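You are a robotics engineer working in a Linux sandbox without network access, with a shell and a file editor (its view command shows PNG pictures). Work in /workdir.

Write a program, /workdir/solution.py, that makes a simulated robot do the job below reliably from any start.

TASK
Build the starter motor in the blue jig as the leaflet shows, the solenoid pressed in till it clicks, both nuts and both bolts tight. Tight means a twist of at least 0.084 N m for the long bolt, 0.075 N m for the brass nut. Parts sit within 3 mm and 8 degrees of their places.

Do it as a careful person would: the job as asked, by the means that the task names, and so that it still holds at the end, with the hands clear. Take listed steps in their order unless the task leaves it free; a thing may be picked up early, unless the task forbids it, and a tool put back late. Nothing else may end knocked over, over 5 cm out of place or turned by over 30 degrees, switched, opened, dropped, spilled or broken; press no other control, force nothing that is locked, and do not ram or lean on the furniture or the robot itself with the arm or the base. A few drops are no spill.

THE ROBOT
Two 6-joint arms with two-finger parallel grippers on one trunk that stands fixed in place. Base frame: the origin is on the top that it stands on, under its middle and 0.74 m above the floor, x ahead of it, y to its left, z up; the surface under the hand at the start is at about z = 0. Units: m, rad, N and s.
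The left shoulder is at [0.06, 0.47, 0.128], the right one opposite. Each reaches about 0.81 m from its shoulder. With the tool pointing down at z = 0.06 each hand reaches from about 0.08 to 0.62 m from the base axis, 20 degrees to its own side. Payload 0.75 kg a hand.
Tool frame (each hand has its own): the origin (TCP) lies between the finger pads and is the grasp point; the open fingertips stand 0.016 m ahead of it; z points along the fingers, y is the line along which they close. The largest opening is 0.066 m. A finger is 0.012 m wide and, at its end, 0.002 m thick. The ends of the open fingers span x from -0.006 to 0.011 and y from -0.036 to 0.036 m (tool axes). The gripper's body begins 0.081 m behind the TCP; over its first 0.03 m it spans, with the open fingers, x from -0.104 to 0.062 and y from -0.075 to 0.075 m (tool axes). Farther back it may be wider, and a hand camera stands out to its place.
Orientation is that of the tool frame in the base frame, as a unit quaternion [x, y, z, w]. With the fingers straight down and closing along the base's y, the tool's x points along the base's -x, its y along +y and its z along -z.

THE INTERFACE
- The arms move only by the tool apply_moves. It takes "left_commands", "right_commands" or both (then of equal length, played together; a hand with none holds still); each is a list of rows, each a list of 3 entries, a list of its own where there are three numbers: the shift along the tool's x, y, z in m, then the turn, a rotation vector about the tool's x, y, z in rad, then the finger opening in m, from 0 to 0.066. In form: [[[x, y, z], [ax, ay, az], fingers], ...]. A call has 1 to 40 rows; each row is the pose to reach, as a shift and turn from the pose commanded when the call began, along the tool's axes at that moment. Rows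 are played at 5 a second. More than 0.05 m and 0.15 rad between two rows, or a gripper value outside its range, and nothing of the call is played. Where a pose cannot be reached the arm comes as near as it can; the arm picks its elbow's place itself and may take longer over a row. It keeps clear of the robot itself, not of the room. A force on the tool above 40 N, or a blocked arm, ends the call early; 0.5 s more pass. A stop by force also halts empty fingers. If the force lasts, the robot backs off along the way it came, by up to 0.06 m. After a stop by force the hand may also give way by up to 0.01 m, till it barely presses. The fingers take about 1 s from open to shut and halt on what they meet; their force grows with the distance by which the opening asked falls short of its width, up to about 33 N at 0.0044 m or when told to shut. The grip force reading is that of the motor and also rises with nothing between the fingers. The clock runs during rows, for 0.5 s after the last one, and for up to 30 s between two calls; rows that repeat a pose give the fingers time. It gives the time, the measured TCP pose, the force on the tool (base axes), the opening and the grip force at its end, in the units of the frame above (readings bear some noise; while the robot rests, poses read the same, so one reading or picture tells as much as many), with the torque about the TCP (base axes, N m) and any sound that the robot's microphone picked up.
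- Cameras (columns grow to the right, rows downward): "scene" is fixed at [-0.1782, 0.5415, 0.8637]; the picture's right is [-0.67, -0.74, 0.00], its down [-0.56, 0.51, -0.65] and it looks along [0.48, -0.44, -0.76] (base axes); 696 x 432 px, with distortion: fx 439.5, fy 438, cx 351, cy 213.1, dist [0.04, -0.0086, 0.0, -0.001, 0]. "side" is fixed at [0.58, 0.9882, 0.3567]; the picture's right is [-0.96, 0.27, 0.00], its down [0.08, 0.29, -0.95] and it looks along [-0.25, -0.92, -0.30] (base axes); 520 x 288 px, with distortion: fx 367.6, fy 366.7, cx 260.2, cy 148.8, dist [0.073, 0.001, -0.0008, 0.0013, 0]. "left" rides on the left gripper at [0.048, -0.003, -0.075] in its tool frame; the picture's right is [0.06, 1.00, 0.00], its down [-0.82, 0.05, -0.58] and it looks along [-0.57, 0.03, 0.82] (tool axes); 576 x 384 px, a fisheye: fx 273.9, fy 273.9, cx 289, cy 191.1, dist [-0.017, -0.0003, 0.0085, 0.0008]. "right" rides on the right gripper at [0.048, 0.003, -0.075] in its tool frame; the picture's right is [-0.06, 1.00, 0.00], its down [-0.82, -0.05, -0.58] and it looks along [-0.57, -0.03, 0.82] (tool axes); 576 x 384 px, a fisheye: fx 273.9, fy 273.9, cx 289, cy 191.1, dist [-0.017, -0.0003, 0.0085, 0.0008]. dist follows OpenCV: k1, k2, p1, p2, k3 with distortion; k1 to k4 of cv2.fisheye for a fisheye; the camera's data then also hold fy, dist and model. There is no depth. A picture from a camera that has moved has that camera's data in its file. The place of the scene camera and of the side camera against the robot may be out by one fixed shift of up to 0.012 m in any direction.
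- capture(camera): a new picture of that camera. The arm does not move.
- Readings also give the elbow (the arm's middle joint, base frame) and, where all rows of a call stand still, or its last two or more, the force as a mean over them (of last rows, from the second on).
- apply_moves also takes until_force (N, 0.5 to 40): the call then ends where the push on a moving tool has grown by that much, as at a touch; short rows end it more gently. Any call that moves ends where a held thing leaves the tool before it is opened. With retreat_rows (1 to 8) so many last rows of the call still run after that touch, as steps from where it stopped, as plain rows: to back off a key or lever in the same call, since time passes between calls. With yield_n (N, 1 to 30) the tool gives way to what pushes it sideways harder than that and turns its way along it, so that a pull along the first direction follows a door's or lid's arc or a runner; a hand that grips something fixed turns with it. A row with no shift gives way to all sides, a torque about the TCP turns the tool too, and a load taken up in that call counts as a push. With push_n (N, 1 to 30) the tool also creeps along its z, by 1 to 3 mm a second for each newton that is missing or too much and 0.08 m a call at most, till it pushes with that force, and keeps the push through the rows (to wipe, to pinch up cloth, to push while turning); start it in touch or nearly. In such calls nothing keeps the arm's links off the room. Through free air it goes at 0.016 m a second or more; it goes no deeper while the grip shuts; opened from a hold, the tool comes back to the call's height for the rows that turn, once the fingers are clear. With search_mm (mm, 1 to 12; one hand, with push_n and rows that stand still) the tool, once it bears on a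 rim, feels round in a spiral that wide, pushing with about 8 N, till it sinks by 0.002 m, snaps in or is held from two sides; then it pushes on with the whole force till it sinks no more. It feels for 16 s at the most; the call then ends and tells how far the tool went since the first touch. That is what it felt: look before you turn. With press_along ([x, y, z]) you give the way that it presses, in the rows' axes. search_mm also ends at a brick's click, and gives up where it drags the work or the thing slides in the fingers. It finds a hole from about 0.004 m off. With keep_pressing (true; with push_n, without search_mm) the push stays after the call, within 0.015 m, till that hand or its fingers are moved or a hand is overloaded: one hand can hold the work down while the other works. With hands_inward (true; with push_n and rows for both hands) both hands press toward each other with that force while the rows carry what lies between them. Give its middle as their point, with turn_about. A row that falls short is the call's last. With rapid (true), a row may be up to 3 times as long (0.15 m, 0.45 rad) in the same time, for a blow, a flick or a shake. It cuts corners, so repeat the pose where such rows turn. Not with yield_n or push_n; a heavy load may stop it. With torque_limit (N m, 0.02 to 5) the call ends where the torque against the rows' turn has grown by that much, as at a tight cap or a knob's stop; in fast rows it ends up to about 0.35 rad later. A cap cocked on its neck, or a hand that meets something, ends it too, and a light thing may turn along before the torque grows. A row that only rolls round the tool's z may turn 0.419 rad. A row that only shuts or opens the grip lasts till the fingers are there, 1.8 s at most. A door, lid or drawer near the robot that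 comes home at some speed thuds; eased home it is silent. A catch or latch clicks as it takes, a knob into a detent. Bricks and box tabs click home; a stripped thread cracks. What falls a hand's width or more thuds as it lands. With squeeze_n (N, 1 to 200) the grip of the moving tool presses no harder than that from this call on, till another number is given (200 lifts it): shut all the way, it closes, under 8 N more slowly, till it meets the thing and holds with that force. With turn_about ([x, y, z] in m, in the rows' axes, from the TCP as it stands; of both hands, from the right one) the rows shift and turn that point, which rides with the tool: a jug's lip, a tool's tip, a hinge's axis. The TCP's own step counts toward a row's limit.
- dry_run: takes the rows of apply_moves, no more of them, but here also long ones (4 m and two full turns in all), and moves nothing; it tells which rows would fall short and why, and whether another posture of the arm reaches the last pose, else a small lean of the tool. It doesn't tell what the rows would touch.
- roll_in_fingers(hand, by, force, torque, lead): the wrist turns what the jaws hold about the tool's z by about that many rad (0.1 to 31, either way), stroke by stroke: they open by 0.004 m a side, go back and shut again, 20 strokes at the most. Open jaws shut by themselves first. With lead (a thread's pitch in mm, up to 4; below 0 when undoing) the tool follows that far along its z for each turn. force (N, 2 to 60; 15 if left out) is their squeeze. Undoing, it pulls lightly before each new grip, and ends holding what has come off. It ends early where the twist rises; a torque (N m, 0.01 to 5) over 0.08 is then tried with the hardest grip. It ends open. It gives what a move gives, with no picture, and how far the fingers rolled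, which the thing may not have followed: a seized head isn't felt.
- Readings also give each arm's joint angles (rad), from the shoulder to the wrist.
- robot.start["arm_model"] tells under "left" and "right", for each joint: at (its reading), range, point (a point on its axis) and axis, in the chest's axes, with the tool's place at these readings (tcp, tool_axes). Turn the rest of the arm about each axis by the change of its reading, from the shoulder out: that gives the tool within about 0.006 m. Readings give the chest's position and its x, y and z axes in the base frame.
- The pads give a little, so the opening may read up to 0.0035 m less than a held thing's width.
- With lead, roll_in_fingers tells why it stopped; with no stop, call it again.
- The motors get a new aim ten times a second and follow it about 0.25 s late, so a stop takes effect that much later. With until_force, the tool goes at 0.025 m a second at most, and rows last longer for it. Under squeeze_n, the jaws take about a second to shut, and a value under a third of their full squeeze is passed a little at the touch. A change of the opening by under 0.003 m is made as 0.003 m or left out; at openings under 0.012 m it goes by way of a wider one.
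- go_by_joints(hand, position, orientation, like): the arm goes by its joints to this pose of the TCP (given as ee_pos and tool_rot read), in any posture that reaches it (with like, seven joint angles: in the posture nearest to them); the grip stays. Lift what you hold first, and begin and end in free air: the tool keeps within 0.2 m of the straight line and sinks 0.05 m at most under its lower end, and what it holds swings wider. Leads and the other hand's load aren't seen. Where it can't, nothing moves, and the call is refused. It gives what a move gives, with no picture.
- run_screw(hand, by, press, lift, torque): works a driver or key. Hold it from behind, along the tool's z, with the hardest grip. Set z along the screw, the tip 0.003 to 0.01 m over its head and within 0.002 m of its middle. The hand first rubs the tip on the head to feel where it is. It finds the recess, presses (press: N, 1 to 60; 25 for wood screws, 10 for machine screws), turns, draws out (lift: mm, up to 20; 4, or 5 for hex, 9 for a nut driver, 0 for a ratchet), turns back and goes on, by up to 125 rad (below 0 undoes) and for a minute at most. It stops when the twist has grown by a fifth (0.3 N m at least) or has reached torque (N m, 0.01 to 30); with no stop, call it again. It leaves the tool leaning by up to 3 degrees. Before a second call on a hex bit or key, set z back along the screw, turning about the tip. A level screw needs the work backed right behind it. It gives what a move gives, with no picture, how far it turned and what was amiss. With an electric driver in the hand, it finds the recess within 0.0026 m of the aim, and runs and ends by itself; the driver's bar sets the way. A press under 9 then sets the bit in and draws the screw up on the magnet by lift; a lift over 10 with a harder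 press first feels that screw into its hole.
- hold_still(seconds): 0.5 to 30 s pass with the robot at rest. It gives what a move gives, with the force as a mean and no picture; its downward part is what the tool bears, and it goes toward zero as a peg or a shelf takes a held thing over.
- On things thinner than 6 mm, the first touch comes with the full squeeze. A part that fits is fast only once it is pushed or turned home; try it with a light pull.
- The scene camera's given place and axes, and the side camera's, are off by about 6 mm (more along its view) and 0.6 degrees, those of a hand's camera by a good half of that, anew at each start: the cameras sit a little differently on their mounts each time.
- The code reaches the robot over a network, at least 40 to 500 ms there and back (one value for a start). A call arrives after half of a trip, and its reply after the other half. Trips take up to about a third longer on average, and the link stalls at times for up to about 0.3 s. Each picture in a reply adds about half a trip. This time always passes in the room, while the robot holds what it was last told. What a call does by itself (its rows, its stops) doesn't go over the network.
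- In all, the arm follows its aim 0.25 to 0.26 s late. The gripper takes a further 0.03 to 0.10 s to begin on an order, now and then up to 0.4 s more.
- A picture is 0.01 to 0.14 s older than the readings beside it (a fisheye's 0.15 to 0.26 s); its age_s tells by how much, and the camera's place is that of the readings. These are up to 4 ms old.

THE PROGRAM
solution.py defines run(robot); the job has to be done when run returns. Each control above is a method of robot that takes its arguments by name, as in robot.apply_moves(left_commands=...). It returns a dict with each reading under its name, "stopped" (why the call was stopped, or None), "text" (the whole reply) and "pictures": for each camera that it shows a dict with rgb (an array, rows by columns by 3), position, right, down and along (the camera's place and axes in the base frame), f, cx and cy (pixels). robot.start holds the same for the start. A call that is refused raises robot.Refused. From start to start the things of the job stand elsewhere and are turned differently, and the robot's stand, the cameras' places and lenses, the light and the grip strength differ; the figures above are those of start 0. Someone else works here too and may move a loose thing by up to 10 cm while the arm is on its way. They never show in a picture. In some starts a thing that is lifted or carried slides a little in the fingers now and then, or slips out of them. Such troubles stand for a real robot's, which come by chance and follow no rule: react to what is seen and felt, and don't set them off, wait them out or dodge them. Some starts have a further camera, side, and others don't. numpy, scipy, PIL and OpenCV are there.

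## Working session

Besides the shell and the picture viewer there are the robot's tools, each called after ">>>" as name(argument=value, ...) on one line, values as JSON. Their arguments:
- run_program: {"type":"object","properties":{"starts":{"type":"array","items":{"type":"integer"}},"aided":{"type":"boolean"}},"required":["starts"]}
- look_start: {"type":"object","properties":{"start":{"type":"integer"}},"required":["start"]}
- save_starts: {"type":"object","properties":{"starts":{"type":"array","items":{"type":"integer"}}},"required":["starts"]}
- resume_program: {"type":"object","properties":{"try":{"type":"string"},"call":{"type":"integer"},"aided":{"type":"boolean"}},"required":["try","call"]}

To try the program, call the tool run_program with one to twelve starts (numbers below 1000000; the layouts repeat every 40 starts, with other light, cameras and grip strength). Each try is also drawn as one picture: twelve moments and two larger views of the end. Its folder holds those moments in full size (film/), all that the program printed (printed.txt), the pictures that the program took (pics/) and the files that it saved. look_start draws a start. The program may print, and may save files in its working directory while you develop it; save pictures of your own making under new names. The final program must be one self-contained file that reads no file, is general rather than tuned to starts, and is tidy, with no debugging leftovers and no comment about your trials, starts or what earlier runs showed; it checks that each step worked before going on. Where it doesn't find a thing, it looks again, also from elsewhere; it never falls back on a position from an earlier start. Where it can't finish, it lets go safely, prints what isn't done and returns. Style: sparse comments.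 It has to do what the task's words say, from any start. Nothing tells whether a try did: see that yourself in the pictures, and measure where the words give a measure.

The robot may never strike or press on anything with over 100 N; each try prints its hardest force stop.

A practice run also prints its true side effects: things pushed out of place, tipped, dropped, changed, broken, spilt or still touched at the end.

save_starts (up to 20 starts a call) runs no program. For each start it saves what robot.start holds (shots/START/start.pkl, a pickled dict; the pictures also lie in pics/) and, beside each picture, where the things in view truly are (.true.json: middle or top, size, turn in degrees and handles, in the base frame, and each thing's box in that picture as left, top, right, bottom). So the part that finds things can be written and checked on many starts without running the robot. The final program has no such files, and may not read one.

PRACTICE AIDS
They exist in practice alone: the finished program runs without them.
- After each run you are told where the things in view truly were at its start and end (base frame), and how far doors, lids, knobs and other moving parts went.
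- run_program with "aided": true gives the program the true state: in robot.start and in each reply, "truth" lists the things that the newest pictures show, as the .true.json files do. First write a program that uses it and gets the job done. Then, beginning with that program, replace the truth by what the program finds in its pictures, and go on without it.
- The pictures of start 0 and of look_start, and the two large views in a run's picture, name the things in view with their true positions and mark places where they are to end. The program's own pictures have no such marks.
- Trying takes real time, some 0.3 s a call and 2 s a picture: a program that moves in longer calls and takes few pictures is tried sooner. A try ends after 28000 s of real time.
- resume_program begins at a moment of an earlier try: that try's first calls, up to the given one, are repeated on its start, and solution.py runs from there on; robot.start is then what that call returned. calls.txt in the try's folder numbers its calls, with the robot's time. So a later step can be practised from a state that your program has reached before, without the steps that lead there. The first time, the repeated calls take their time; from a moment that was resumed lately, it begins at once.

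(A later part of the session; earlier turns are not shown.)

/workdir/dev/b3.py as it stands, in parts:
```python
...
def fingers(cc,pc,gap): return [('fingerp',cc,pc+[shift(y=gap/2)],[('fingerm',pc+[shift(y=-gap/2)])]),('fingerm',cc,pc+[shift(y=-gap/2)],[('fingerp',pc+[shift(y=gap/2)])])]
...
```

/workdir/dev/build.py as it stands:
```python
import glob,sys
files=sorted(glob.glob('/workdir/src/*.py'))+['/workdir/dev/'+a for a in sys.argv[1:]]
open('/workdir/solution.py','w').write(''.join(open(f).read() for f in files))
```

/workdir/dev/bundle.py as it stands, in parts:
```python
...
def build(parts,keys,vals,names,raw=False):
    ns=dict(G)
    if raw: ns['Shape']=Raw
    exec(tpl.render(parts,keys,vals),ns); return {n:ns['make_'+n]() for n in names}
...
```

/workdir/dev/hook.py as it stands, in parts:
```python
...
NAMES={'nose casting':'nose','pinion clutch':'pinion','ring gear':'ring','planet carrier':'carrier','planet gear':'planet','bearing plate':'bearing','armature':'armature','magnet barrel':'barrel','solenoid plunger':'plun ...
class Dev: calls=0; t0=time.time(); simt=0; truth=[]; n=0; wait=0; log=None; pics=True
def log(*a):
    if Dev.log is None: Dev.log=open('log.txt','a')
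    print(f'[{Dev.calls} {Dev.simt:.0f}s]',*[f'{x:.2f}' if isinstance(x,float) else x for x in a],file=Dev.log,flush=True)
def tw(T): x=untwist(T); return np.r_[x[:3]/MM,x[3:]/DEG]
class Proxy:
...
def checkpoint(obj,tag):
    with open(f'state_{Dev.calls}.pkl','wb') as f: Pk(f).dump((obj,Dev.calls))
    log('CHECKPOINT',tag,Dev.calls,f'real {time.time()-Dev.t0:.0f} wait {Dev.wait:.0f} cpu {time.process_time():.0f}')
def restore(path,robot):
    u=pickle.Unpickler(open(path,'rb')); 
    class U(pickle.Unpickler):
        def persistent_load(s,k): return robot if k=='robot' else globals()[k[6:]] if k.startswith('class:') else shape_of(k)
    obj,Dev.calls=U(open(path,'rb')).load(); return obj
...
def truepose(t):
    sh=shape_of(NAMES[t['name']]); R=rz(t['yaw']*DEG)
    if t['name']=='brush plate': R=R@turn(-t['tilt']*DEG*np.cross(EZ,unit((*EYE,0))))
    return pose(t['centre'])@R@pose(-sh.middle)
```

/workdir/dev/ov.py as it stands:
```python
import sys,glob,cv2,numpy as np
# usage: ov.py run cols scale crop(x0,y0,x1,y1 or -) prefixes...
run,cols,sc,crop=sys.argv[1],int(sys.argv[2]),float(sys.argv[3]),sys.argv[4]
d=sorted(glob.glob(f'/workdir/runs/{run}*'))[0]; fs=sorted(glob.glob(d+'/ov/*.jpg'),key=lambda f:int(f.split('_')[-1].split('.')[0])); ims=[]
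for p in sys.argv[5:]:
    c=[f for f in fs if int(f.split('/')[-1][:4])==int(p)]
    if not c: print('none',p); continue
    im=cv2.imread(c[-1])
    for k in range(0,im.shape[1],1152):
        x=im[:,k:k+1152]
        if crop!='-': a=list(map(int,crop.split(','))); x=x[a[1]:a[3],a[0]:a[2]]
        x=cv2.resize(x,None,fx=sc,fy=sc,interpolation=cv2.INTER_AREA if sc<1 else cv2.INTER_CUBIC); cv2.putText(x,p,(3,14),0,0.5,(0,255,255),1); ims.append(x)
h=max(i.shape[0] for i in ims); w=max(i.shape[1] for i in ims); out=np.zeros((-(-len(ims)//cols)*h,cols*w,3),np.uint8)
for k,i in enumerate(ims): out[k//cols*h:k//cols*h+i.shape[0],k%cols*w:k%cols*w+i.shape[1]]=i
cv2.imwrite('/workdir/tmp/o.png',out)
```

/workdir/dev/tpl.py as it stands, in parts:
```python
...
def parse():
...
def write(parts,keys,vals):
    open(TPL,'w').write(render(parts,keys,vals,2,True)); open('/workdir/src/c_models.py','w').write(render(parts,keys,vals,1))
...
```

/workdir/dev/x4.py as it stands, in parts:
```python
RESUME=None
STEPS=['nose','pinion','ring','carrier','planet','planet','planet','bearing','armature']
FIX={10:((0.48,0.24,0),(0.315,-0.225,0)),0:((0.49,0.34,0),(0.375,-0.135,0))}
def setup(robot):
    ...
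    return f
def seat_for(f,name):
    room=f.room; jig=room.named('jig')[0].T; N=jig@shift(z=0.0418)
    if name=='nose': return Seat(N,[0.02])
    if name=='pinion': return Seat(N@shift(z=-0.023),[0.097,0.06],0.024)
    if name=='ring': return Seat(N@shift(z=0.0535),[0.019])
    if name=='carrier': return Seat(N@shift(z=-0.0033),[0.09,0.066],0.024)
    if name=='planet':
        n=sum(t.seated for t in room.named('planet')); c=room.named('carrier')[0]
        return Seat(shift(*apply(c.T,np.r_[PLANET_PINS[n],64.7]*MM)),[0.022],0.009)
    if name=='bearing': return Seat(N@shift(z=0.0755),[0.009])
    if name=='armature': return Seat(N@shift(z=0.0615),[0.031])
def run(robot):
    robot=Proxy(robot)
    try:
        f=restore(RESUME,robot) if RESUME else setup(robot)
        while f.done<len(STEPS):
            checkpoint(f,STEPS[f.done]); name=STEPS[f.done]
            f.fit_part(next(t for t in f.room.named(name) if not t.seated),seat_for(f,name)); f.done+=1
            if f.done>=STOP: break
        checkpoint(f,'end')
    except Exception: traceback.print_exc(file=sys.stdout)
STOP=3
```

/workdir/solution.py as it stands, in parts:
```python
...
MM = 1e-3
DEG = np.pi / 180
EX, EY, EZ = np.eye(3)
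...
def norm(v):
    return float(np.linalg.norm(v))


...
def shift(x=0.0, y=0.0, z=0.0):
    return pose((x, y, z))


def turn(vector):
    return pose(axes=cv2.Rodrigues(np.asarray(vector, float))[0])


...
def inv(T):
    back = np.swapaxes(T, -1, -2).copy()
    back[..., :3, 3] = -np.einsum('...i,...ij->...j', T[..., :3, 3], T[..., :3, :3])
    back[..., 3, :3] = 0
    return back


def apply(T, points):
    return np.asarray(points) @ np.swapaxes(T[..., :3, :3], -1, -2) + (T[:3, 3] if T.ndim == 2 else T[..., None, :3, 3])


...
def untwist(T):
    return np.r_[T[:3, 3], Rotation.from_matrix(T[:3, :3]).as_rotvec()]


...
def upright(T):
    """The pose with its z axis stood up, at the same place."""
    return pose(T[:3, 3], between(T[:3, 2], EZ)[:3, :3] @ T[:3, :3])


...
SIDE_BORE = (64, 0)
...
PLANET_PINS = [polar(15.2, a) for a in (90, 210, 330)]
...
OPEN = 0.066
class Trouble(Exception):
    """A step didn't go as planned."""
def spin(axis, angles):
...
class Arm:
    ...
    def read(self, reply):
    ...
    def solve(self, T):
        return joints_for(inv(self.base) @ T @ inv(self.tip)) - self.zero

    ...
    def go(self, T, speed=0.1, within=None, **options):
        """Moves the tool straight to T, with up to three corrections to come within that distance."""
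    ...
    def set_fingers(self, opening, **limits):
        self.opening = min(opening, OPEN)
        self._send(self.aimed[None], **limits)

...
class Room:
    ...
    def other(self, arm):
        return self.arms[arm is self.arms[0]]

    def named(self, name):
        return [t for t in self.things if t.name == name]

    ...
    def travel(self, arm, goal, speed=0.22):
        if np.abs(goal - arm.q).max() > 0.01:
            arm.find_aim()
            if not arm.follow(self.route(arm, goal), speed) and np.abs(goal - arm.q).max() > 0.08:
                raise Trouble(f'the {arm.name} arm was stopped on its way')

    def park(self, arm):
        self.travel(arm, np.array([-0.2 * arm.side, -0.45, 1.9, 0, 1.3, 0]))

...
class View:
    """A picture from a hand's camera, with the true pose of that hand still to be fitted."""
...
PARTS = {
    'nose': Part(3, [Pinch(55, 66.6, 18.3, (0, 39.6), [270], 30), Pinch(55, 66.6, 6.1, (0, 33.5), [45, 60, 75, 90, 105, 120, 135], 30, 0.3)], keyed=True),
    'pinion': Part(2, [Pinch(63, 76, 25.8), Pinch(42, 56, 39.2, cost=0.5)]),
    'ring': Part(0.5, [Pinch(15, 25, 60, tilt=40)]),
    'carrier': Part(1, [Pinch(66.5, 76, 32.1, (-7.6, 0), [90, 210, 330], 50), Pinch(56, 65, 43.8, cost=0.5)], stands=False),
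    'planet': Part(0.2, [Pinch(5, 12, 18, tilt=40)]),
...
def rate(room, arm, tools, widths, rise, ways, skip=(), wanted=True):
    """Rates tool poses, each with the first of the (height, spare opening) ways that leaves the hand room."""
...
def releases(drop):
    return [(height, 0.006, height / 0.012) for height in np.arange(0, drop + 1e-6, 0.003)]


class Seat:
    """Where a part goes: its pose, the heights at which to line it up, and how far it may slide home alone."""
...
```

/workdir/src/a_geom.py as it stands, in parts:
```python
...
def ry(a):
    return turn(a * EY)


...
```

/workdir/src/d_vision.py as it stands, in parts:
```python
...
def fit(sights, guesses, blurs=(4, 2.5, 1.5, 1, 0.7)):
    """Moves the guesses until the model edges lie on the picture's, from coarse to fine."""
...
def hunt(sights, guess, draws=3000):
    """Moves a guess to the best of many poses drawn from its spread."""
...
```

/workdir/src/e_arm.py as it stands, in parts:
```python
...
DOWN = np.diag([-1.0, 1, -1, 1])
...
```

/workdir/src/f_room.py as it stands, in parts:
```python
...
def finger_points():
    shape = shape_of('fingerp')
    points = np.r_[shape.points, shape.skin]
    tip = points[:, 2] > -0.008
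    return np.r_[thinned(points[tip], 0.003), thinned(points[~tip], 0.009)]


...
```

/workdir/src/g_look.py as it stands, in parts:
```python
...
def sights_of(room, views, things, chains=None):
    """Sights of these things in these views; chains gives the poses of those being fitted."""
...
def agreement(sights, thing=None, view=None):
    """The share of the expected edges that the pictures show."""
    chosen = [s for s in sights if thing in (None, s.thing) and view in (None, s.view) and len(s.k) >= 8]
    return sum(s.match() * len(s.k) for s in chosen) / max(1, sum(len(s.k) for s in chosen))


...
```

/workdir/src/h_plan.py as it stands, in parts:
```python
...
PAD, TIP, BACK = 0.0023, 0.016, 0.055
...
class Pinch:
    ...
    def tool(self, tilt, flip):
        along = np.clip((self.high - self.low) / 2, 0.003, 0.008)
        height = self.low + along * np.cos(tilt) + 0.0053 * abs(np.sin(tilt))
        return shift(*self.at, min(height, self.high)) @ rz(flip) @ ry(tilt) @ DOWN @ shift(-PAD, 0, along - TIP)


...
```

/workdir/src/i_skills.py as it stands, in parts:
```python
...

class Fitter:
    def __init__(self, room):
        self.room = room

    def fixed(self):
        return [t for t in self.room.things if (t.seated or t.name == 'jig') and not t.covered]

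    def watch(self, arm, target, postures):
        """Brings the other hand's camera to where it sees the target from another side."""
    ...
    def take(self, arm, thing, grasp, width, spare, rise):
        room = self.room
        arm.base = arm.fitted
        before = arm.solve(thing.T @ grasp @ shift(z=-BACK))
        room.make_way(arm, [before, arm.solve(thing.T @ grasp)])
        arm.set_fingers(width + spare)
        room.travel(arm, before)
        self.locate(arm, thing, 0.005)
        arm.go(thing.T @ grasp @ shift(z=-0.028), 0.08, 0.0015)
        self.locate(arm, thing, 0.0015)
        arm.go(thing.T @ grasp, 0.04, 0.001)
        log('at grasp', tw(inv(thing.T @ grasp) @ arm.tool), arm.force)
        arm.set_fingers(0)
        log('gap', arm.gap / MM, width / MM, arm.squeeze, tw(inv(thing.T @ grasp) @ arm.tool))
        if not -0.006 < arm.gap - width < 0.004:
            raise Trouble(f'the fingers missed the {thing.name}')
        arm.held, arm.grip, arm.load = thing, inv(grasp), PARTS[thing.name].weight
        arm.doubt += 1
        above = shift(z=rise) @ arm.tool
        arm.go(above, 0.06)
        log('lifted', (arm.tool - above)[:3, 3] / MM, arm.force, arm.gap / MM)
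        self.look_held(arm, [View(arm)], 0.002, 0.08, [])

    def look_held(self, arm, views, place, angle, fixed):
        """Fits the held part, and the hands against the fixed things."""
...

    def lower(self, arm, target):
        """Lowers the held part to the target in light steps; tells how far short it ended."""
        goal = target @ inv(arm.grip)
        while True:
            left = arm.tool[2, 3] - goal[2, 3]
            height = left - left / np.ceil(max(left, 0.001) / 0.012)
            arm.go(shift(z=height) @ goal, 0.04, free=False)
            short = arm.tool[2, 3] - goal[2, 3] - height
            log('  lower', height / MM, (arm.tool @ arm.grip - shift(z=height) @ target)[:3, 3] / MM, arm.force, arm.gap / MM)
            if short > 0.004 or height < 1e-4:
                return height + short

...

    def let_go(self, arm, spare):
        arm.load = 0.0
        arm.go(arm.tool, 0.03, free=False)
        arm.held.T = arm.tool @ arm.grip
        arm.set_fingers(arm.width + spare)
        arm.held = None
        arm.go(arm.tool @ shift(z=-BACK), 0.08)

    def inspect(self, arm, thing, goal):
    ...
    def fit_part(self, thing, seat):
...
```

```bash
cd /workdir; cat runs/015*/log.txt
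```

```text
[65 0s] CHECKPOINT pinion 65 real 63 wait 0 cpu 1
[65 0s] plan left 181 99 2.22 (np.int64(6), np.int64(6)) -0.40 [ 0. 20.]
[68 119s] locate pinion [-0.2  0.2 -1.6] [ 0.6 -3.3  0.1] tool [-0.6  0.1  0.9 -0.1 -0.   0. ] 0.80
[72 122s] locate pinion [ 0.1  0.1 -1.3] [ 0.  -0.3 -0. ] tool [-0.7 -0.1  0.  -0.  -0.1 -0. ] 0.78
[74 125s] at grasp [ 0.4  0.5 -0.2 -0.3 -0.2 -0.1] [-6.8  2.1 -0.6]
[75 126s] gap 25.50 25.80 33.30 [ 0.2  0.6 -0.7 -0.2 -0.1  0.4]
[76 128s] lifted [-0.7 -1.1 -7. ] [ 2.6 -2.  -5.8] 25.50
[77 128s] held pinion [ 0.5  0.6  0.1 -0.1 -0.6 -0.6] 0.73/0.00 tool [0. 0. 0. 0. 0. 0.]
[78 132s] hold 25.50 [3.08, -1.09, -5.83] [[0.567, 0.222, 0.063]]
[79 132s] held pinion [ 0.  -0.  -0.  -0.  -0.   0.1] 0.74/0.00 tool [-0.  0.  0.  0.  0.  0.]
[80 135s] hold 0.00 [3.68, -1.17, -4.84] [[0.571, 0.222, 0.038]]
[81 135s] held pinion [-4.8  1.7 -6.1  4.3  2.1  1.6] 0.29/0.00 tool [0. 0. 0. 0. 0. 0.]
[82 139s] hold 0.00 [3.16, -1.0, -2.67] [[0.571, 0.222, 0.038]]
[83 139s] held pinion [-2.   7.1 -4.1  4.7  2.7  0.9] 0.28/0.00 tool [0. 0. 0. 0. 0. 0.]
[84 140s]   reply apply_moves stopped in row 1 (left hand): the held thing left the tool; the commanded pose is now the measured one stopped in row 1 (left hand): the held thing left the tool; the commanded pose is now the measured one
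[85 142s] [5.8, -1.92, 1.73]
[86 142s] held pinion [ 1.5  2.1 -0.5  3.6 -2.  -0.7] 0.31/0.00 tool [0. 0. 0. 0. 0. 0.]
[88 144s] [1.17, -0.67, -2.92]
[89 144s] held pinion [-4.3 -5.8  1.3 -3.9  4.7  0.5] 0.16/0.00 tool [0. 0. 0. 0. 0. 0.]
[91 147s] [-6.17, 2.02, -3.45]
[92 147s] held pinion [-3.2  8.7 -3.   5.1  3.9  0.4] 0.17/0.00 tool [0. 0. 0. 0. 0. 0.]
[94 150s] [11.95, -3.77, 2.32]
[94 150s] insert 0.81 [9. 6.]
[101 159s] held pinion [ 2.5  5.4  0.9  3.2 -0.9  0.3] 0.10/0.69 0.18/0.64 tool [ 2.1  1.5 -0.5  0.4 -0.7  0.1]
[101 159s]   gate 97.00 [1.3 5.  1.9] [ 3.9 -1.2  0.6]
[107 163s] held pinion [-4.  -6.   0.8 -3.1  2.3 -0.4] 0.12/0.69 0.16/0.63 tool [-0.4  0.1  0.3 -0.1  0.1 -0.1]
[107 163s]   gate 97.00 [-4.1 -4.9 -0.7] [-3.1  2.5 -0.4]
[113 168s] held pinion [ 4.1  4.1 -1.8  2.6 -0.9  0.9] 0.12/0.67 0.18/0.63 tool [ 0.8 -0.3 -0.2  0.  -0.2  0.2]
[113 168s]   gate 97.00 [ 4.1  4.  -3.6] [ 2.9 -0.9  0.9]
[118 174s]   lower 23.80 [ 0.9 -0.8 -2.3] [  8.2 -13.    3.2] 0.00
[119 175s]   lower 10.75 [ 0.3 -1.4 -1.7] [  7.9 -11.4   3.6] 0.00
[120 177s]   lower 0.00 [-0.2 -0.4 -2.7] [  7.6 -12.3   2.9] 0.00
[122 177s] held pinion [ -0.7 -10.7  -1.5  -6.1  -0.1  -0.9] 0.22/0.69 0.13/0.64 tool [-0.6 -0.  -0.1  0.   0.2 -0.1]
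[122 177s]   gate 60.00 [ -0.4 -10.8  -3.9] [-6.4  0.2 -1.1]
[127 180s] held pinion [-2.7 -8.5 -0.3 -5.1  0.3 -1. ] 0.16/0.66 0.10/0.63 tool [-0.4  0.4  0.8 -0.1  0.3  0.2]
[127 180s]   gate 60.00 [-3.5 -8.2 -0.5] [-5.4  0.5 -1.2]
[131 183s] held pinion [ 2.2 -0.   1.  -0.5 -0.5  0.6] 0.11/0.61 0.11/0.63 tool [-0.5 -0.4 -0.7  0.1  0.1 -0. ]
[131 183s]   gate 60.00 [2.8 0.9 1.8] [-0.5 -0.5  0.8]
[135 187s]   lower 40.98 [ 0.7  0.5 -0.6] [  5.2 -11.3   2.3] 0.00
[136 188s]   lower 30.31 [-0.4 -0.4  1.2] [ 0.8 -1.6  3. ] 0.00
[137 190s]   lower 21.01 [0.9 0.3 2.1] [ 0.3 -1.4  2.4] 0.00
[138 191s]   lower 11.55 [0.8 0.3 2.6] [ 1.  -1.7  2. ] 0.00
[139 192s]   lower 7.05 [0.7 0.1 1.7] [ 1.5 -1.8  2.6] 0.00
[140 194s]   lower 0.00 [0.3 0.2 1.6] [-0.2 -1.3  2.4] 0.00
[142 194s] held pinion [ -1.  -11.1   2.5  -5.8  -1.7  -1.9] 0.19/0.59 0.19/0.63 tool [ 0.1 -0.5 -0.1 -0.1  0.1 -0. ]
[142 194s] down 1.59 [ -0.9 -11.   13.2  -5.8  -1.7  -1.8]
[147 198s] inspect pinion [ 1.3 -5.  -8.6 -7.2 -2.1  0.1] 0.22 0.14
[147 198s] CHECKPOINT ring 147 real 129 wait 60 cpu 7
[147 198s] plan left 111 89 2.71 (np.int64(23), np.int64(5)) -0.20 [ 0. 20.]
[150 204s] locate ring [ 0.6  0.  -0. ] [-3.8  1.3  0.1] tool [-1.1 -0.1  0.2  0.  -0.3  0. ] 0.47
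[155 210s] locate ring [-0.7  0.1  0. ] [ 0.1  0.  -0.2] tool [ 0.2 -0.3 -1.  -0.   0.2 -0. ] 0.49
[159 214s] at grasp [ 0.   0.4  0.3 -0.2  0.2  0.1] [ 5.7 -1.2 -2.1]
[160 215s] gap 58.90 60.00 32.90 [-0.6  0.9 -0.8 -0.4  0.   0.1]
[161 217s] lifted [-0.8  0.6 -2.7] [ 2.7  0.4 -3.9] 58.90
[162 217s] held ring [-0.1  0.  -0.  -0.9 -0.7  0.6] 0.48/0.00 tool [0. 0. 0. 0. 0. 0.]
[163 221s] hold 58.90 [2.62, -0.75, -3.48] [[0.571, 0.222, 0.038]]
[164 221s] held ring [ 0.1  0.  -0.   0.  -0.3  0.7] 0.48/0.00 tool [-0.  0. -0.  0.  0.  0.]
[165 225s] hold 58.90 [3.11, -0.75, -3.08] [[0.571, 0.222, 0.038]]
[166 225s] held ring [-0.1 -0.   0.1  0.   0.5  1. ] 0.48/0.00 tool [ 0.  0. -0.  0.  0.  0.]
[167 228s] hold 58.90 [3.36, -0.9, -2.65] [[0.571, 0.222, 0.038]]
[168 228s] held ring [-0.  -0.   0.1 -0.2  0.1  0.9] 0.48/0.00 tool [0. 0. 0. 0. 0. 0.]
[170 231s] [1.39, -0.23, -3.22]
[171 231s] held ring [-0.  -0.  -0.1  0.1  0.2  0.3] 0.48/0.00 tool [ 0.  0. -0.  0.  0.  0.]
[173 234s] [-9.09, 2.37, -2.86]
[174 234s] held ring [ 0.   0.1  0.1  0.2  0.  -0.3] 0.50/0.00 tool [ 0.  0. -0.  0.  0.  0.]
[176 237s] [-11.17, 2.99, -3.38]
[177 237s] held ring [-0.   0.   0.   0.1 -0.1 -0.2] 0.49/0.00 tool [0. 0. 0. 0. 0. 0.]
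[179 239s] [14.87, -3.8, 1.75]
[179 239s] insert 1.15 [0. 6.]
[185 249s] held ring [-0.5  0.2  0.5  1.6  0.4  0.2] 0.41/0.66 0.57/0.61 tool [-0.4  0.4  0.2  0.1  0.3 -0.1]
[185 249s]   gate 19.00 [-0.1  0.4  0.2] [1.8 0.8 0.2]
[191 253s] held ring [ 0.1 -0.1  0.1  0.3 -0.6  0.8] 0.42/0.63 0.59/0.61 tool [-0.1  0.1 -0.2  0.  -0.   0.1]
[191 253s]   gate 19.00 [-0.3  0.8  0.6] [ 0.2 -0.6  0.6]
[196 258s]   lower 9.88 [ 1.1 -0.3  4.5] [ 2.9 -5.4  2.1] 58.90
[198 258s] held ring [ 0.2 -0.1 -0.4 -0.7 -0.5  0.3] 0.42/0.66 0.56/0.64 tool [ 0.4  0.1 -0.1 -0.  -0.1  0.1]
[198 258s] down 14.40 [-0.7 -0.8 12.2 -1.1 -0.4  0.3]
[203 263s] inspect ring [-0.6 -1.   2.6 -0.  -0.3  0. ] 0.38 0.64
[203 263s] CHECKPOINT end 203 real 186 wait 115 cpu 9
```

```bash
cd /workdir; python3 - <<'E'
s=open('src/i_skills.py').read()
a=s.index('    def lower(self'); b=s.index('    def let_go(self')
s=s[:a]+'''    def check_hold(self, arm):
        if arm.gap < arm.held_gap - 0.004 or arm.gap < 0.0008:
            raise Slipped(f'the {arm.held.name} slipped out of the fingers')

    def lower(self, arm, target, press):
        """Lowers the held part toward the target in light steps; tells how far above it that ended."""
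        while True:
            left = (arm.tool @ arm.grip - target)[2, 3]
            height = max(0, left - left / np.ceil(max(left, 0.001) / 0.012))
            last = height < 1e-4
            arm.go(shift(z=height - 0.005 * (press and last)) @ target @ inv(arm.grip), 0.04, free=False)
            self.check_hold(arm)
            above = (arm.tool @ arm.grip - target)[2, 3]
            log('  lower', height / MM, (arm.tool @ arm.grip - shift(z=height) @ target)[:3, 3] / MM, arm.force, arm.gap / MM)
            if last or above > height + 0.004:
                return above

    def line_up(self, arm, target):
        for _ in range(3):
            self.look_held(arm, [View(arm), View(self.room.other(arm))], 0.001, 0.03, self.fixed())
            miss = untwist(inv(target) @ arm.tool @ arm.grip)
            log('  gate', miss[:3] / MM, miss[3:] / DEG)
            arm.go(target @ inv(arm.grip), 0.03, 0.001)
            self.check_hold(arm)
            if norm(miss[:2]) < 0.002 and norm(miss[3:5]) < 0.03:
                break

    def feed(self, arm, target, press, tries=12):
        """Lowers the part to the target; where it catches, lifts it a little and tries the likeliest other spot."""
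        rng, aim = self.room.rng, target
        spots = rng.normal(0, 0.0007, (300, 2))
        chance, caught = np.ones(len(spots)), np.inf
        for attempt in range(tries):
            above = self.lower(arm, aim, press)
            if above < (0.0013 if press else 0.004):
                return True
            if above < caught - 0.003:
                chance[:], caught = 1, above
            offset = (arm.tool @ arm.grip - target)[:2, 3]
            chance *= 1 - 0.85 * np.exp(-np.linalg.norm(spots - offset, axis=1) ** 2 / 0.0007 ** 2)
            near = np.exp(-np.linalg.norm(spots[:, None] - spots, axis=-1) ** 2 / 0.0006 ** 2)
            aim = shift(*spots[(near @ chance).argmax()]) @ target @ turn(rng.normal(0, 0.005, 3))
            log('  caught', above / MM, offset / MM, 'next', (aim - target)[:2, 3] / MM)
            arm.go(shift(z=above + 0.004) @ aim @ inv(arm.grip), 0.03, 0.0012, free=False)
            if attempt % 4 == 3:
                self.line_up(arm, shift(z=above + 0.004) @ aim)
        return False

    def insert(self, arm, seat):
        room, thing = self.room, arm.held
        arm.base = arm.fitted
        yaws = np.zeros(1) if PARTS[thing.name].keyed else np.arange(48) * np.pi / 24
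        goals = seat.T @ spin(2, yaws)
        score, ways = rate(room, arm, goals @ inv(arm.grip), np.full(len(yaws), arm.width), seat.gates[0], releases(seat.drop))
        log('insert', score.max(), ways[score.argmax()] / MM)
        if not np.isfinite(score.max()):
            raise Trouble(f"the {thing.name} can't be brought to its place in this grip")
        goal, (height, spare) = goals[score.argmax()], ways[score.argmax()]
        postures = [arm.solve(shift(z=z) @ goal @ inv(arm.grip)) for z in (height, seat.gates[0])]
        self.watch(arm, goal[:3, 3] + (seat.gates[0] - 0.005) * EZ, [arm.q, *postures])
        room.travel(arm, arm.solve(shift(z=seat.gates[0] + 0.006) @ goal @ inv(arm.grip)))
        self.check_hold(arm)
        arm.go(shift(z=seat.gates[0]) @ goal @ inv(arm.grip), 0.04, 0.002)
        for gate, below in zip(seat.gates, [*seat.gates[1:], height]):
            self.line_up(arm, shift(z=gate) @ goal)
            if not self.feed(arm, shift(z=below) @ goal, below == 0, TRIES):
                log('STUCK')
                self.lower(arm, shift(z=below) @ goal, below == 0)
                break
        self.look_held(arm, [View(arm), View(room.other(arm))], 0.001, 0.03, self.fixed())
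        log('down', tw(inv(goal) @ arm.tool @ arm.grip))
        self.let_go(arm, spare)
        thing.T = goal
        self.inspect(arm, thing, goal)

'''+s[b:]
s=s.replace('''        arm.held, arm.grip, arm.load = thing, inv(grasp), PARTS[thing.name].weight
''','''        arm.held, arm.grip, arm.load, arm.held_gap = thing, inv(grasp), PARTS[thing.name].weight, arm.gap
''').replace('''        self.look_held(arm, [View(arm)], 0.002, 0.08, [])''','''        self.check_hold(arm)
        self.look_held(arm, [View(arm)], 0.002, 0.08, [])''')
s=s.replace('class Fitter:','''class Slipped(Trouble):
    """A part left the fingers."""


class Fitter:''')
open('src/i_skills.py','w').write(s)
s=open('dev/x4.py').read()
a=s.index('def seat_for')
s=s[:a]+'''def seat_for(f,name):
    room=f.room; jig=room.named('jig')[0].T
    if name=='nose': return Seat(jig@shift(z=0.0429),[0.019])
    N=upright(room.named('nose')[0].T); n=sum(t.seated for t in room.named(name))
    at=lambda z,xy=(0,0): N@shift(xy[0]*MM,xy[1]*MM,z*MM)
    if name=='pinion': return Seat(at(-23),[0.097],0.024)
    if name=='ring': return Seat(at(55.2),[0.017])
    if name=='carrier': return Seat(at(-1.5),[0.088,0.066],0.024)
    if name=='planet':
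        c=room.named('carrier')[0]
        return Seat(shift(*apply(c.T,np.r_[PLANET_PINS[n],64.7]*MM)),[0.021],0.009)
    if name=='bearing': return Seat(at(77.2),[0.009])
    if name=='armature': return Seat(at(63.2),[0.031])
    if name=='barrel': return Seat(at(66.6),[0.123,0.026])
    if name=='plunger': return Seat(at(41.2,SIDE_BORE),[0.031],0.012)
    if name=='solenoid': return Seat(at(59.3,SIDE_BORE),[0.033,0.013])
    if name=='brushes': return Seat(at(156.6),[0.033,0.018])
    if name=='cover': return Seat(at(152),[0.038,0.02])
def refind(f,thing):
    arm=next(a for a in f.room.arms if a.held is thing); arm.held=None; arm.load=0; arm.set_fingers(OPEN); f.room.park(arm); f.room.robot.capture(camera='scene')
    t=min([t for t in Dev.truth if NAMES[t['name']]==thing.name],key=lambda t:norm(t['centre']-thing.middle)); log('refind',t); thing.T=truepose(t)
def run(robot):
    robot=Proxy(robot)
    try:
        f=restore(RESUME,robot) if RESUME else setup(robot)
        while f.done<STOP:
            checkpoint(f,STEPS[f.done]); name=STEPS[f.done]; thing=next(t for t in f.room.named(name) if not t.seated)
            try: f.fit_part(thing,seat_for(f,name))
            except Trouble as e:
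                log('TROUBLE',e)
                if not any(a.held and a.gap<0.001 for a in f.room.arms): raise
                refind(f,thing); continue
            log('TRUTH',[(t['centre'],t['yaw'],t['tilt']) for t in Dev.truth if NAMES[t['name']]==name and norm(t['centre']-thing.middle)<0.04]); f.done+=1
        checkpoint(f,'end')
    except Exception: traceback.print_exc(file=sys.stdout)
STOP=9
TRIES=6
'''
s=s.replace("'bearing','armature']","'bearing','armature','barrel','plunger','solenoid','brushes','nut','nut','cover','bolt','bolt']")
open('dev/x4.py','w').write(s)
E
cat > dev/go.sh <<'E'
#!/bin/bash
# go.sh RUN CALL extra-python files...
echo -e "\nRESUME=$( [ "$1" = - ] && echo None || echo "'$(ls -d /workdir/runs/$1* | head -1)/state_$2.pkl'")\n$3" > /workdir/dev/opt.py
shift 3; python3 /workdir/dev/build.py hook.py "$@" opt.py; python3 -c "import ast;ast.parse(open('/workdir/solution.py').read())"
E
chmod +x dev/go.sh; dev/go.sh 014 65 "STOP=9" x4.py
```

```text
(no output)
```

>>> resume_program(try="014_start10", call=65, aided=true)

```text
start 10: the program ran to its end; ended at 214 s after 85 calls; force stops 0; side effects: st carrier is still touched; picture: runs/016_start10/film.png
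truly, at the start (base frame, m): nose casting middle [0.315, 0.212, 0.035], turned -102.0 degrees; pinion clutch middle [0.567, 0.224, 0.038], turned -176.0 degrees; ring gear middle [0.583, 0.362, 0.013], turned -61.0 degrees; planet carrier middle [0.252, 0.357, 0.038], turned 127.0 degrees; planet gear middle [0.239, 0.086, 0.006], turned -24.0 degrees; planet gear middle [0.184, 0.111, 0.006], turned 162.0 degrees; planet gear middle [0.206, 0.251, 0.006], turned 96.0 degrees; bearing plate middle [0.442, 0.015, 0.005], turned 166.0 degrees; armature middle [0.472, 0.42, 0.06], turned -100.0 degrees; magnet barrel middle [0.583, -0.402, 0.045], turned 69.0 degrees; solenoid plunger middle [0.224, -0.331, 0.022], turned -32.0 degrees; brush plate middle [0.252, -0.21, 0.016], turned -154.0 degrees; brush cover middle [0.19, -0.082, 0.02], turned -88.0 degrees; new solenoid middle [0.398, -0.414, 0.026], turned 106.0 degrees; long bolt middle [0.478, -0.195, 0.071], turned -111.0 degrees; long bolt middle [0.463, -0.236, 0.071], turned -111.0 degrees
truly, at the end (base frame, m): nose casting middle [0.323, -0.044, 0.079], turned -90.0 degrees; pinion clutch middle [0.325, -0.029, 0.058], turned 161.0 degrees; ring gear middle [0.325, -0.029, 0.111], turned 89.0 degrees; planet carrier middle [0.252, 0.357, 0.038], turned 127.0 degrees; planet gear middle [0.239, 0.086, 0.006], turned -24.0 degrees; planet gear middle [0.184, 0.111, 0.006], turned 162.0 degrees; planet gear middle [0.206, 0.251, 0.006], turned 96.0 degrees; bearing plate middle [0.442, 0.015, 0.005], turned 166.0 degrees; armature middle [0.472, 0.42, 0.06], turned -100.0 degrees; magnet barrel middle [0.583, -0.402, 0.045], turned 69.0 degrees; solenoid plunger middle [0.224, -0.331, 0.022],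 turned -32.0 degrees; brush plate middle [0.252, -0.21, 0.016], turned -154.0 degrees; brush cover middle [0.19, -0.082, 0.02], turned -88.0 degrees; new solenoid middle [0.398, -0.414, 0.026], turned 106.0 degrees; long bolt middle [0.478, -0.195, 0.071], turned -111.0 degrees; long bolt middle [0.463, -0.236, 0.071], turned -111.0 degrees
Traceback (most recent call last):
  File "solution.py", line 1636, in run
    try: f.fit_part(thing,seat_for(f,name))
         ~~~~~~~~~~^^^^^^^^^^^^^^^^^^^^^^^^
  File "solution.py", line 1527, in fit_part
    self.take(arm, thing, part.tools[k], part.widths[k], spare, 0.03)
    ~~~~~~~~~^^^^^^^^^^^^^^^^^^^^^^^^^^^^^^^^^^^^^^^^^^^^^^^^^^^^^^^^
  File "solution.py", line 1396, in take
    raise Trouble(f'the fingers missed the {thing.name}')
<run_path>.Trouble: the fingers missed the carrier
```

```bash
cd /workdir; grep -v "lower\|locate\|at grasp" runs/016*/log.txt | cut -c1-170
```

```text
[65 0s] CHECKPOINT pinion 65 real 1 wait 0 cpu 1
[65 0s] plan left 181 104 2.35 (np.int64(6), np.int64(6)) -0.40 [ 0. 20.]
[78 129s] gap 25.50 25.80 33.40 [-0.3 -0.2  1.1  0.  -0.3  0.1]
[79 130s] lifted [-0.8 -2.  -8. ] [ 3.1 -0.5 -5.9] 25.50
[80 130s] held pinion [ 0.1 -0.7  0.8 -0.  -0.2 -0.7] 0.72/0.00 tool [0. 0. 0. 0. 0. 0.]
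[80 130s] insert 0.72 [15.  6.]
[86 138s] held pinion [-0.2 -0.3  0.  -0.3  0.2 -0. ] 0.69/0.67 0.53/0.63 tool [ 0.5 -1.2  0.6 -0.4 -0.2 -0. ]
[86 138s]   gate [0.4 0.  0.1] [-0.   0.8 -0. ]
[97 148s] held pinion [ 0.3  0.4 -0.2  0.1 -0.2 -0. ] 0.67/0.60 0.60/0.62 tool [ 0.1 -0.7 -0.1 -0.1  0.1  0. ]
[97 148s] down [ 0.9 -0.2 12.4 -0.  -0.4  0.1]
[102 153s] inspect pinion [ 1.8  0.8  0.5  1.1 -1.3  0.2] 0.66 0.66
[102 153s] TRUTH [([0.325, -0.029, 0.058], 161.0, 0)]
[102 153s] CHECKPOINT ring 102 real 38 wait 33 cpu 6
[102 153s] plan left 111 89 3.39 (np.int64(23), np.int64(5)) -0.20 [ 0. 20.]
[113 169s] gap 58.90 60.00 33.00 [-0.2 -0.1 -0.1 -0.  -0.1 -0.2]
[114 171s] lifted [-0.2  0.1 -3.5] [ 1.6 -0.6 -3.2] 58.90
[115 171s] held ring [-0.  -0.  -0.1 -0.1 -0.8  0.3] 0.47/0.00 tool [ 0.  0. -0.  0.  0.  0.]
[115 171s] insert 1.89 [0. 6.]
[122 181s] held ring [-0.4  0.2  0.3  1.5  1.2  0. ] 0.35/0.68 0.56/0.63 tool [ 0.5 -0.4  0.2  0.1  0.1  0.1]
[122 181s]   gate [-1.8 -0.1  0.3] [1.3 1.6 0.1]
[128 184s] held ring [ 0.   0.   0.1  0.4 -0.5 -0. ] 0.41/0.71 0.59/0.64 tool [-0.4  0.   0.   0.3  0.1  0.1]
[128 184s]   gate [-0.3 -0.2  0.6] [ 0.2 -0.2 -0. ]
[136 191s] held ring [ 0.2 -0.1 -0.2 -1.  -0.2  0. ] 0.41/0.68 0.55/0.65 tool [ 0.5  0.3  0.  -0.3 -0.4 -0.1]
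[136 191s] down [-0.3 -0.3  0.9 -1.2 -0.1 -0.4]
[141 196s] inspect ring [ 0.2 -0.1  0.4 -0.1 -0.7 -0. ] 0.26 0.63
[141 196s] TRUTH [([0.325, -0.029, 0.111], 89.0, 0)]
[141 196s] CHECKPOINT carrier 141 real 73 wait 65 cpu 8
[141 196s] plan left 316 107 2.38 (np.int64(6), np.int64(7)) -0.40 [ 0. 20.]
[150 214s] gap 42.80 32.10 32.60 [ 0.3 -0.2  0.8  0.1  0.1  0.1]
[150 214s] TROUBLE the fingers missed the carrier
```

```bash
cd /workdir; grep "locate carrier\|at grasp" runs/016*/log.txt | tail -3; ls runs/016*/ov | tail -3; python3 dev/ov.py 016 2 0.9 300,50,900,550 144 147 141; python3 - <<'E'
import cv2,numpy as np
a=cv2.imread('/workdir/tmp/o.png'); f=cv2.imread('/workdir/runs/016_start10/film.png')[600:,640:]
cv2.imwrite('/workdir/tmp/o2.png',cv2.resize(f,None,fx=1.3,fy=1.3))
E
```

```text
[144 207s] locate carrier [-0.8  0.5  0.9] [ 4.4 -1.9 -0.2] tool [-0.1  1.3 -1.3 -0.1  0.2  0. ] 0.56
[148 210s] locate carrier [ 0.6  0.4 -0.3] [0.6 0.  0.1] tool [-0.1  0.2  0.4 -0.2 -0.  -0.1] 0.67
[149 212s] at grasp [-0.   0.3 -0.4 -0.1  0.1  0.2] [-0.1 -1.5  3. ]
0141_13.jpg
0144_14.jpg
0148_15.jpg
none 147
```

View /workdir/tmp/o.png

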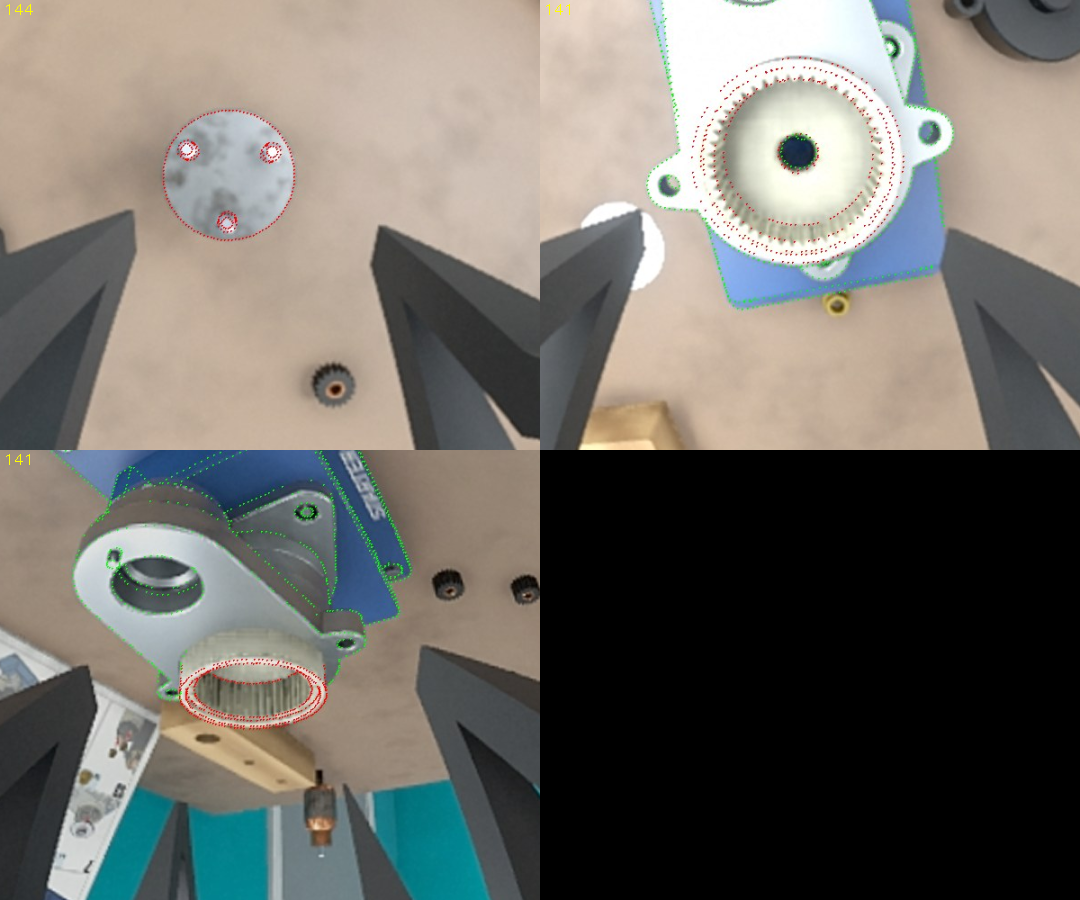

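```bash
cd /workdir; cat > dev/x5.py <<'E'

def run(robot):
    robot=Proxy(robot)
    try:
        f=restore(RESUME,robot); room=f.room
        for arm in room.arms:
            room.park(room.other(arm)); arm.set_fingers(0.03)
            spot=np.array([0.17,0.03,0]) if arm.name=='left' else np.array([0.15,-0.19,0])
            for tilt in (0,20,40,-20,-40):
                arm.base=arm.fitted
                tools=shift(*spot)@spin(2,np.arange(48)*np.pi/24)@ry(tilt*DEG)@DOWN@shift(-PAD,0,-TIP)
                sc,_=rate(room,arm,shift(z=0.012)@tools,np.full(48,0.03),0.02,[(0,0.001,0)])
                if not np.isfinite(sc.max()): continue
                T=tools[sc.argmax()]; room.travel(arm,arm.solve(shift(z=0.03)@T)); arm.go(shift(z=0.008)@T,0.04,0.001); arm.go(shift(z=-0.004)@T,0.03,free=False); z0=arm.tool[2,3]
                arm.go(shift(z=-0.005)@arm.tool,0.03,free=False)
                v=View(arm); ss=sights_of(room,[v],f.fixed()); hunt(ss,v.tool); fit(ss,[v.tool])
                low=lambda T:min(apply(T@shift(y=s*arm.gap/2),finger_points()*[1,s,1])[:,2].min() for s in (1,-1))/MM
                log(arm.name,tilt,'kin',low(arm.tool),'seen',low(v.tool.T),'sd',np.sqrt(v.tool.spread[2,2])/MM,agreement(ss),'dz',(arm.tool[2,3]-z0)/MM,arm.force)
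                arm.go(shift(z=0.03)@T,0.06)
    except Exception: traceback.print_exc(file=sys.stdout)
E
dev/go.sh 016 141 "" x4.py x5.py
```

```text
(no output)
```

>>> resume_program(try="016_start10", call=141, aided=true)

```text
start 10: the program ran to its end; ended at 306 s after 77 calls; force stops 0; side effects: none; picture: runs/017_start10/film.png
truly, at the start (base frame, m): nose casting middle [0.315, 0.212, 0.035], turned -102.0 degrees; pinion clutch middle [0.567, 0.224, 0.038], turned -176.0 degrees; ring gear middle [0.583, 0.362, 0.013], turned -61.0 degrees; planet carrier middle [0.252, 0.357, 0.038], turned 127.0 degrees; planet gear middle [0.239, 0.086, 0.006], turned -24.0 degrees; planet gear middle [0.184, 0.111, 0.006], turned 162.0 degrees; planet gear middle [0.206, 0.251, 0.006], turned 96.0 degrees; bearing plate middle [0.442, 0.015, 0.005], turned 166.0 degrees; armature middle [0.472, 0.42, 0.06], turned -100.0 degrees; magnet barrel middle [0.583, -0.402, 0.045], turned 69.0 degrees; solenoid plunger middle [0.224, -0.331, 0.022], turned -32.0 degrees; brush plate middle [0.252, -0.21, 0.016], turned -154.0 degrees; brush cover middle [0.19, -0.082, 0.02], turned -88.0 degrees; new solenoid middle [0.398, -0.414, 0.026], turned 106.0 degrees; long bolt middle [0.478, -0.195, 0.071], turned -111.0 degrees; long bolt middle [0.463, -0.236, 0.071], turned -111.0 degrees
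truly, at the end (base frame, m): nose casting middle [0.323, -0.044, 0.079], turned -90.0 degrees; pinion clutch middle [0.325, -0.029, 0.058], turned 161.0 degrees; ring gear middle [0.325, -0.029, 0.111], turned 89.0 degrees; planet carrier middle [0.252, 0.357, 0.038], turned 127.0 degrees; planet gear middle [0.239, 0.086, 0.006], turned -24.0 degrees; planet gear middle [0.184, 0.111, 0.006], turned 162.0 degrees; planet gear middle [0.206, 0.251, 0.006], turned 96.0 degrees; bearing plate middle [0.442, 0.015, 0.005], turned 166.0 degrees; armature middle [0.472, 0.42, 0.06], turned -100.0 degrees; magnet barrel middle [0.583, -0.402, 0.045], turned 69.0 degrees; solenoid plunger middle [0.224, -0.331, 0.022], turned -32.0 degrees; brush plate middle [0.252, -0.209, 0.016], turned -154.0 degrees; brush cover middle [0.19, -0.082, 0.02], turned -88.0 degrees; new solenoid middle [0.398, -0.414, 0.026], turned 106.0 degrees; long bolt middle [0.478, -0.195, 0.071], turned -111.0 degrees; long bolt middle [0.463, -0.236, 0.071], turned -111.0 degrees
```

```bash
cd /workdir; cat runs/017*/log.txt | cut -c1-170; head -3 runs/016*/calls.txt; wc -l runs/016*/calls.txt
```

```text
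[150 210s] left 0 kin 2.20 seen 1.65 sd 0.37 0.66 dz 0.00 [-1.2  4.  12.3]
[159 221s] left 20 kin 3.25 seen 3.91 sd 0.70 0.61 dz -0.02 [-0.9  4.7 12.1]
[165 229s] left 40 kin 3.27 seen 2.35 sd 0.64 0.71 dz -0.02 [-1.4 10.3 14.6]
[171 238s] left -20 kin 2.28 seen 1.43 sd 0.53 0.65 dz -0.00 [-2.3  5.6 14.8]
[178 251s] left -40 kin 2.56 seen 3.22 sd 1.10 0.68 dz -0.01 [ 1.3  5.7 11.9]
[186 266s] right 0 kin 0.41 seen 0.28 sd 1.71 0.76 dz -0.01 [-1.1 -4.7 23.5]
[193 275s] right 20 kin 1.13 seen 1.13 sd 2.50 0.00 dz -0.00 [ 0.4 -4.7 21.8]
[202 285s] right 40 kin 1.60 seen 1.60 sd 2.50 0.00 dz -0.12 [-3.  -1.6 18.2]
[210 296s] right -20 kin 0.73 seen 0.90 sd 1.98 0.70 dz 0.00 [-4.8 -6.7 24.3]
[217 304s] right -40 kin 0.73 seen 0.73 sd 2.50 0.00 dz 0.05 [-5.9 -7.5 25.1]
1 0.8 s go_by_joints
2 1.6 s go_by_joints
3 2.4 s apply_moves
150 runs/016_start10/calls.txt
```

```bash
cd /workdir; python3 - <<'E'
s=open('dev/x5.py').read()
s=s.replace("spot=np.array([0.17,0.03,0]) if arm.name=='left' else np.array([0.15,-0.19,0])","spot=apply(room.named('jig')[0].T,np.array([-48,-30,53.7] if arm.name=='left' else [45,20,53.7])*MM)")
s=s.replace("arm.set_fingers(0.03)","arm.set_fingers(0.014)").replace("np.full(48,0.03)","np.full(48,0.014)").replace(".min() for s in (1,-1))/MM",".min() for s in (1,-1))/MM-53.7")
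open('dev/x5.py','w').write(s)
E
dev/go.sh 014 35 "" x4.py x5.py
```

```text
(no output)
```

>>> resume_program(try="014_start10", call=35, aided=true)

```text
start 10: the program ran to its end; ended at 191 s after 85 calls; force stops 0; side effects: none; picture: runs/018_start10/film.png
truly, at the start (base frame, m): nose casting middle [0.315, 0.212, 0.035], turned -102.0 degrees; pinion clutch middle [0.567, 0.224, 0.038], turned -176.0 degrees; ring gear middle [0.583, 0.362, 0.013], turned -61.0 degrees; planet carrier middle [0.252, 0.357, 0.038], turned 127.0 degrees; planet gear middle [0.239, 0.086, 0.006], turned -24.0 degrees; planet gear middle [0.184, 0.111, 0.006], turned 162.0 degrees; planet gear middle [0.206, 0.251, 0.006], turned 96.0 degrees; bearing plate middle [0.442, 0.015, 0.005], turned 166.0 degrees; armature middle [0.472, 0.42, 0.06], turned -100.0 degrees; magnet barrel middle [0.583, -0.402, 0.045], turned 69.0 degrees; solenoid plunger middle [0.224, -0.331, 0.022], turned -32.0 degrees; brush plate middle [0.252, -0.21, 0.016], turned -154.0 degrees; brush cover middle [0.19, -0.082, 0.02], turned -88.0 degrees; new solenoid middle [0.398, -0.414, 0.026], turned 106.0 degrees; long bolt middle [0.478, -0.195, 0.071], turned -111.0 degrees; long bolt middle [0.463, -0.236, 0.071], turned -111.0 degrees
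truly, at the end (base frame, m): nose casting middle [0.315, 0.212, 0.035], turned -102.0 degrees; pinion clutch middle [0.567, 0.224, 0.038], turned -176.0 degrees; ring gear middle [0.583, 0.362, 0.013], turned -61.0 degrees; planet carrier middle [0.252, 0.357, 0.038], turned 127.0 degrees; planet gear middle [0.239, 0.086, 0.006], turned -24.0 degrees; planet gear middle [0.184, 0.111, 0.006], turned 162.0 degrees; planet gear middle [0.206, 0.251, 0.006], turned 96.0 degrees; bearing plate middle [0.442, 0.015, 0.005], turned 166.0 degrees; armature middle [0.472, 0.42, 0.06], turned -100.0 degrees; magnet barrel middle [0.583, -0.402, 0.045], turned 69.0 degrees; solenoid plunger middle [0.224, -0.331, 0.022], turned -32.0 degrees; brush plate middle [0.252, -0.21, 0.016], turned -154.0 degrees; brush cover middle [0.19, -0.082, 0.02], turned -88.0 degrees; new solenoid middle [0.398, -0.414, 0.026], turned 106.0 degrees; long bolt middle [0.478, -0.195, 0.071], turned -111.0 degrees; long bolt middle [0.463, -0.236, 0.071], turned -111.0 degrees
```

```bash
cd /workdir; cat runs/018*/log.txt | cut -c1-170
```

```text
[44 89s] left 0 kin 2.34 seen 1.83 sd 0.17 0.70 dz 0.03 [ 0.8 -0.9 12.3]
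[51 98s] left 20 kin 3.44 seen 2.88 sd 0.15 0.77 dz -0.00 [-2.   4.   8.7]
[59 108s] left 40 kin 3.70 seen 2.66 sd 0.18 0.84 dz -0.00 [-3.   6.3  8.8]
[68 119s] left -20 kin 2.58 seen 2.03 sd 0.17 0.72 dz -0.01 [-3.4  1.8 12.3]
[76 128s] left -40 kin 2.50 seen 2.06 sd 0.18 0.71 dz -0.03 [-4.2  5.8  9.1]
[87 145s] right 0 kin 1.27 seen 1.81 sd 0.11 0.75 dz -0.01 [-1.7 -3.  11.9]
[96 155s] right 20 kin 2.23 seen 2.69 sd 0.13 0.76 dz 0.09 [ 3.3  2.1 12.7]
[102 166s] right 40 kin 1.49 seen 2.63 sd 0.13 0.75 dz -0.00 [-1.2 -0.4 10.7]
[110 179s] right -20 kin 1.78 seen 2.02 sd 0.11 0.72 dz -0.00 [-2.7 -1.5 12.1]
[119 189s] right -40 kin 2.05 seen 1.96 sd 0.10 0.69 dz 0.03 [-3.9 -4.9  9.7]
```

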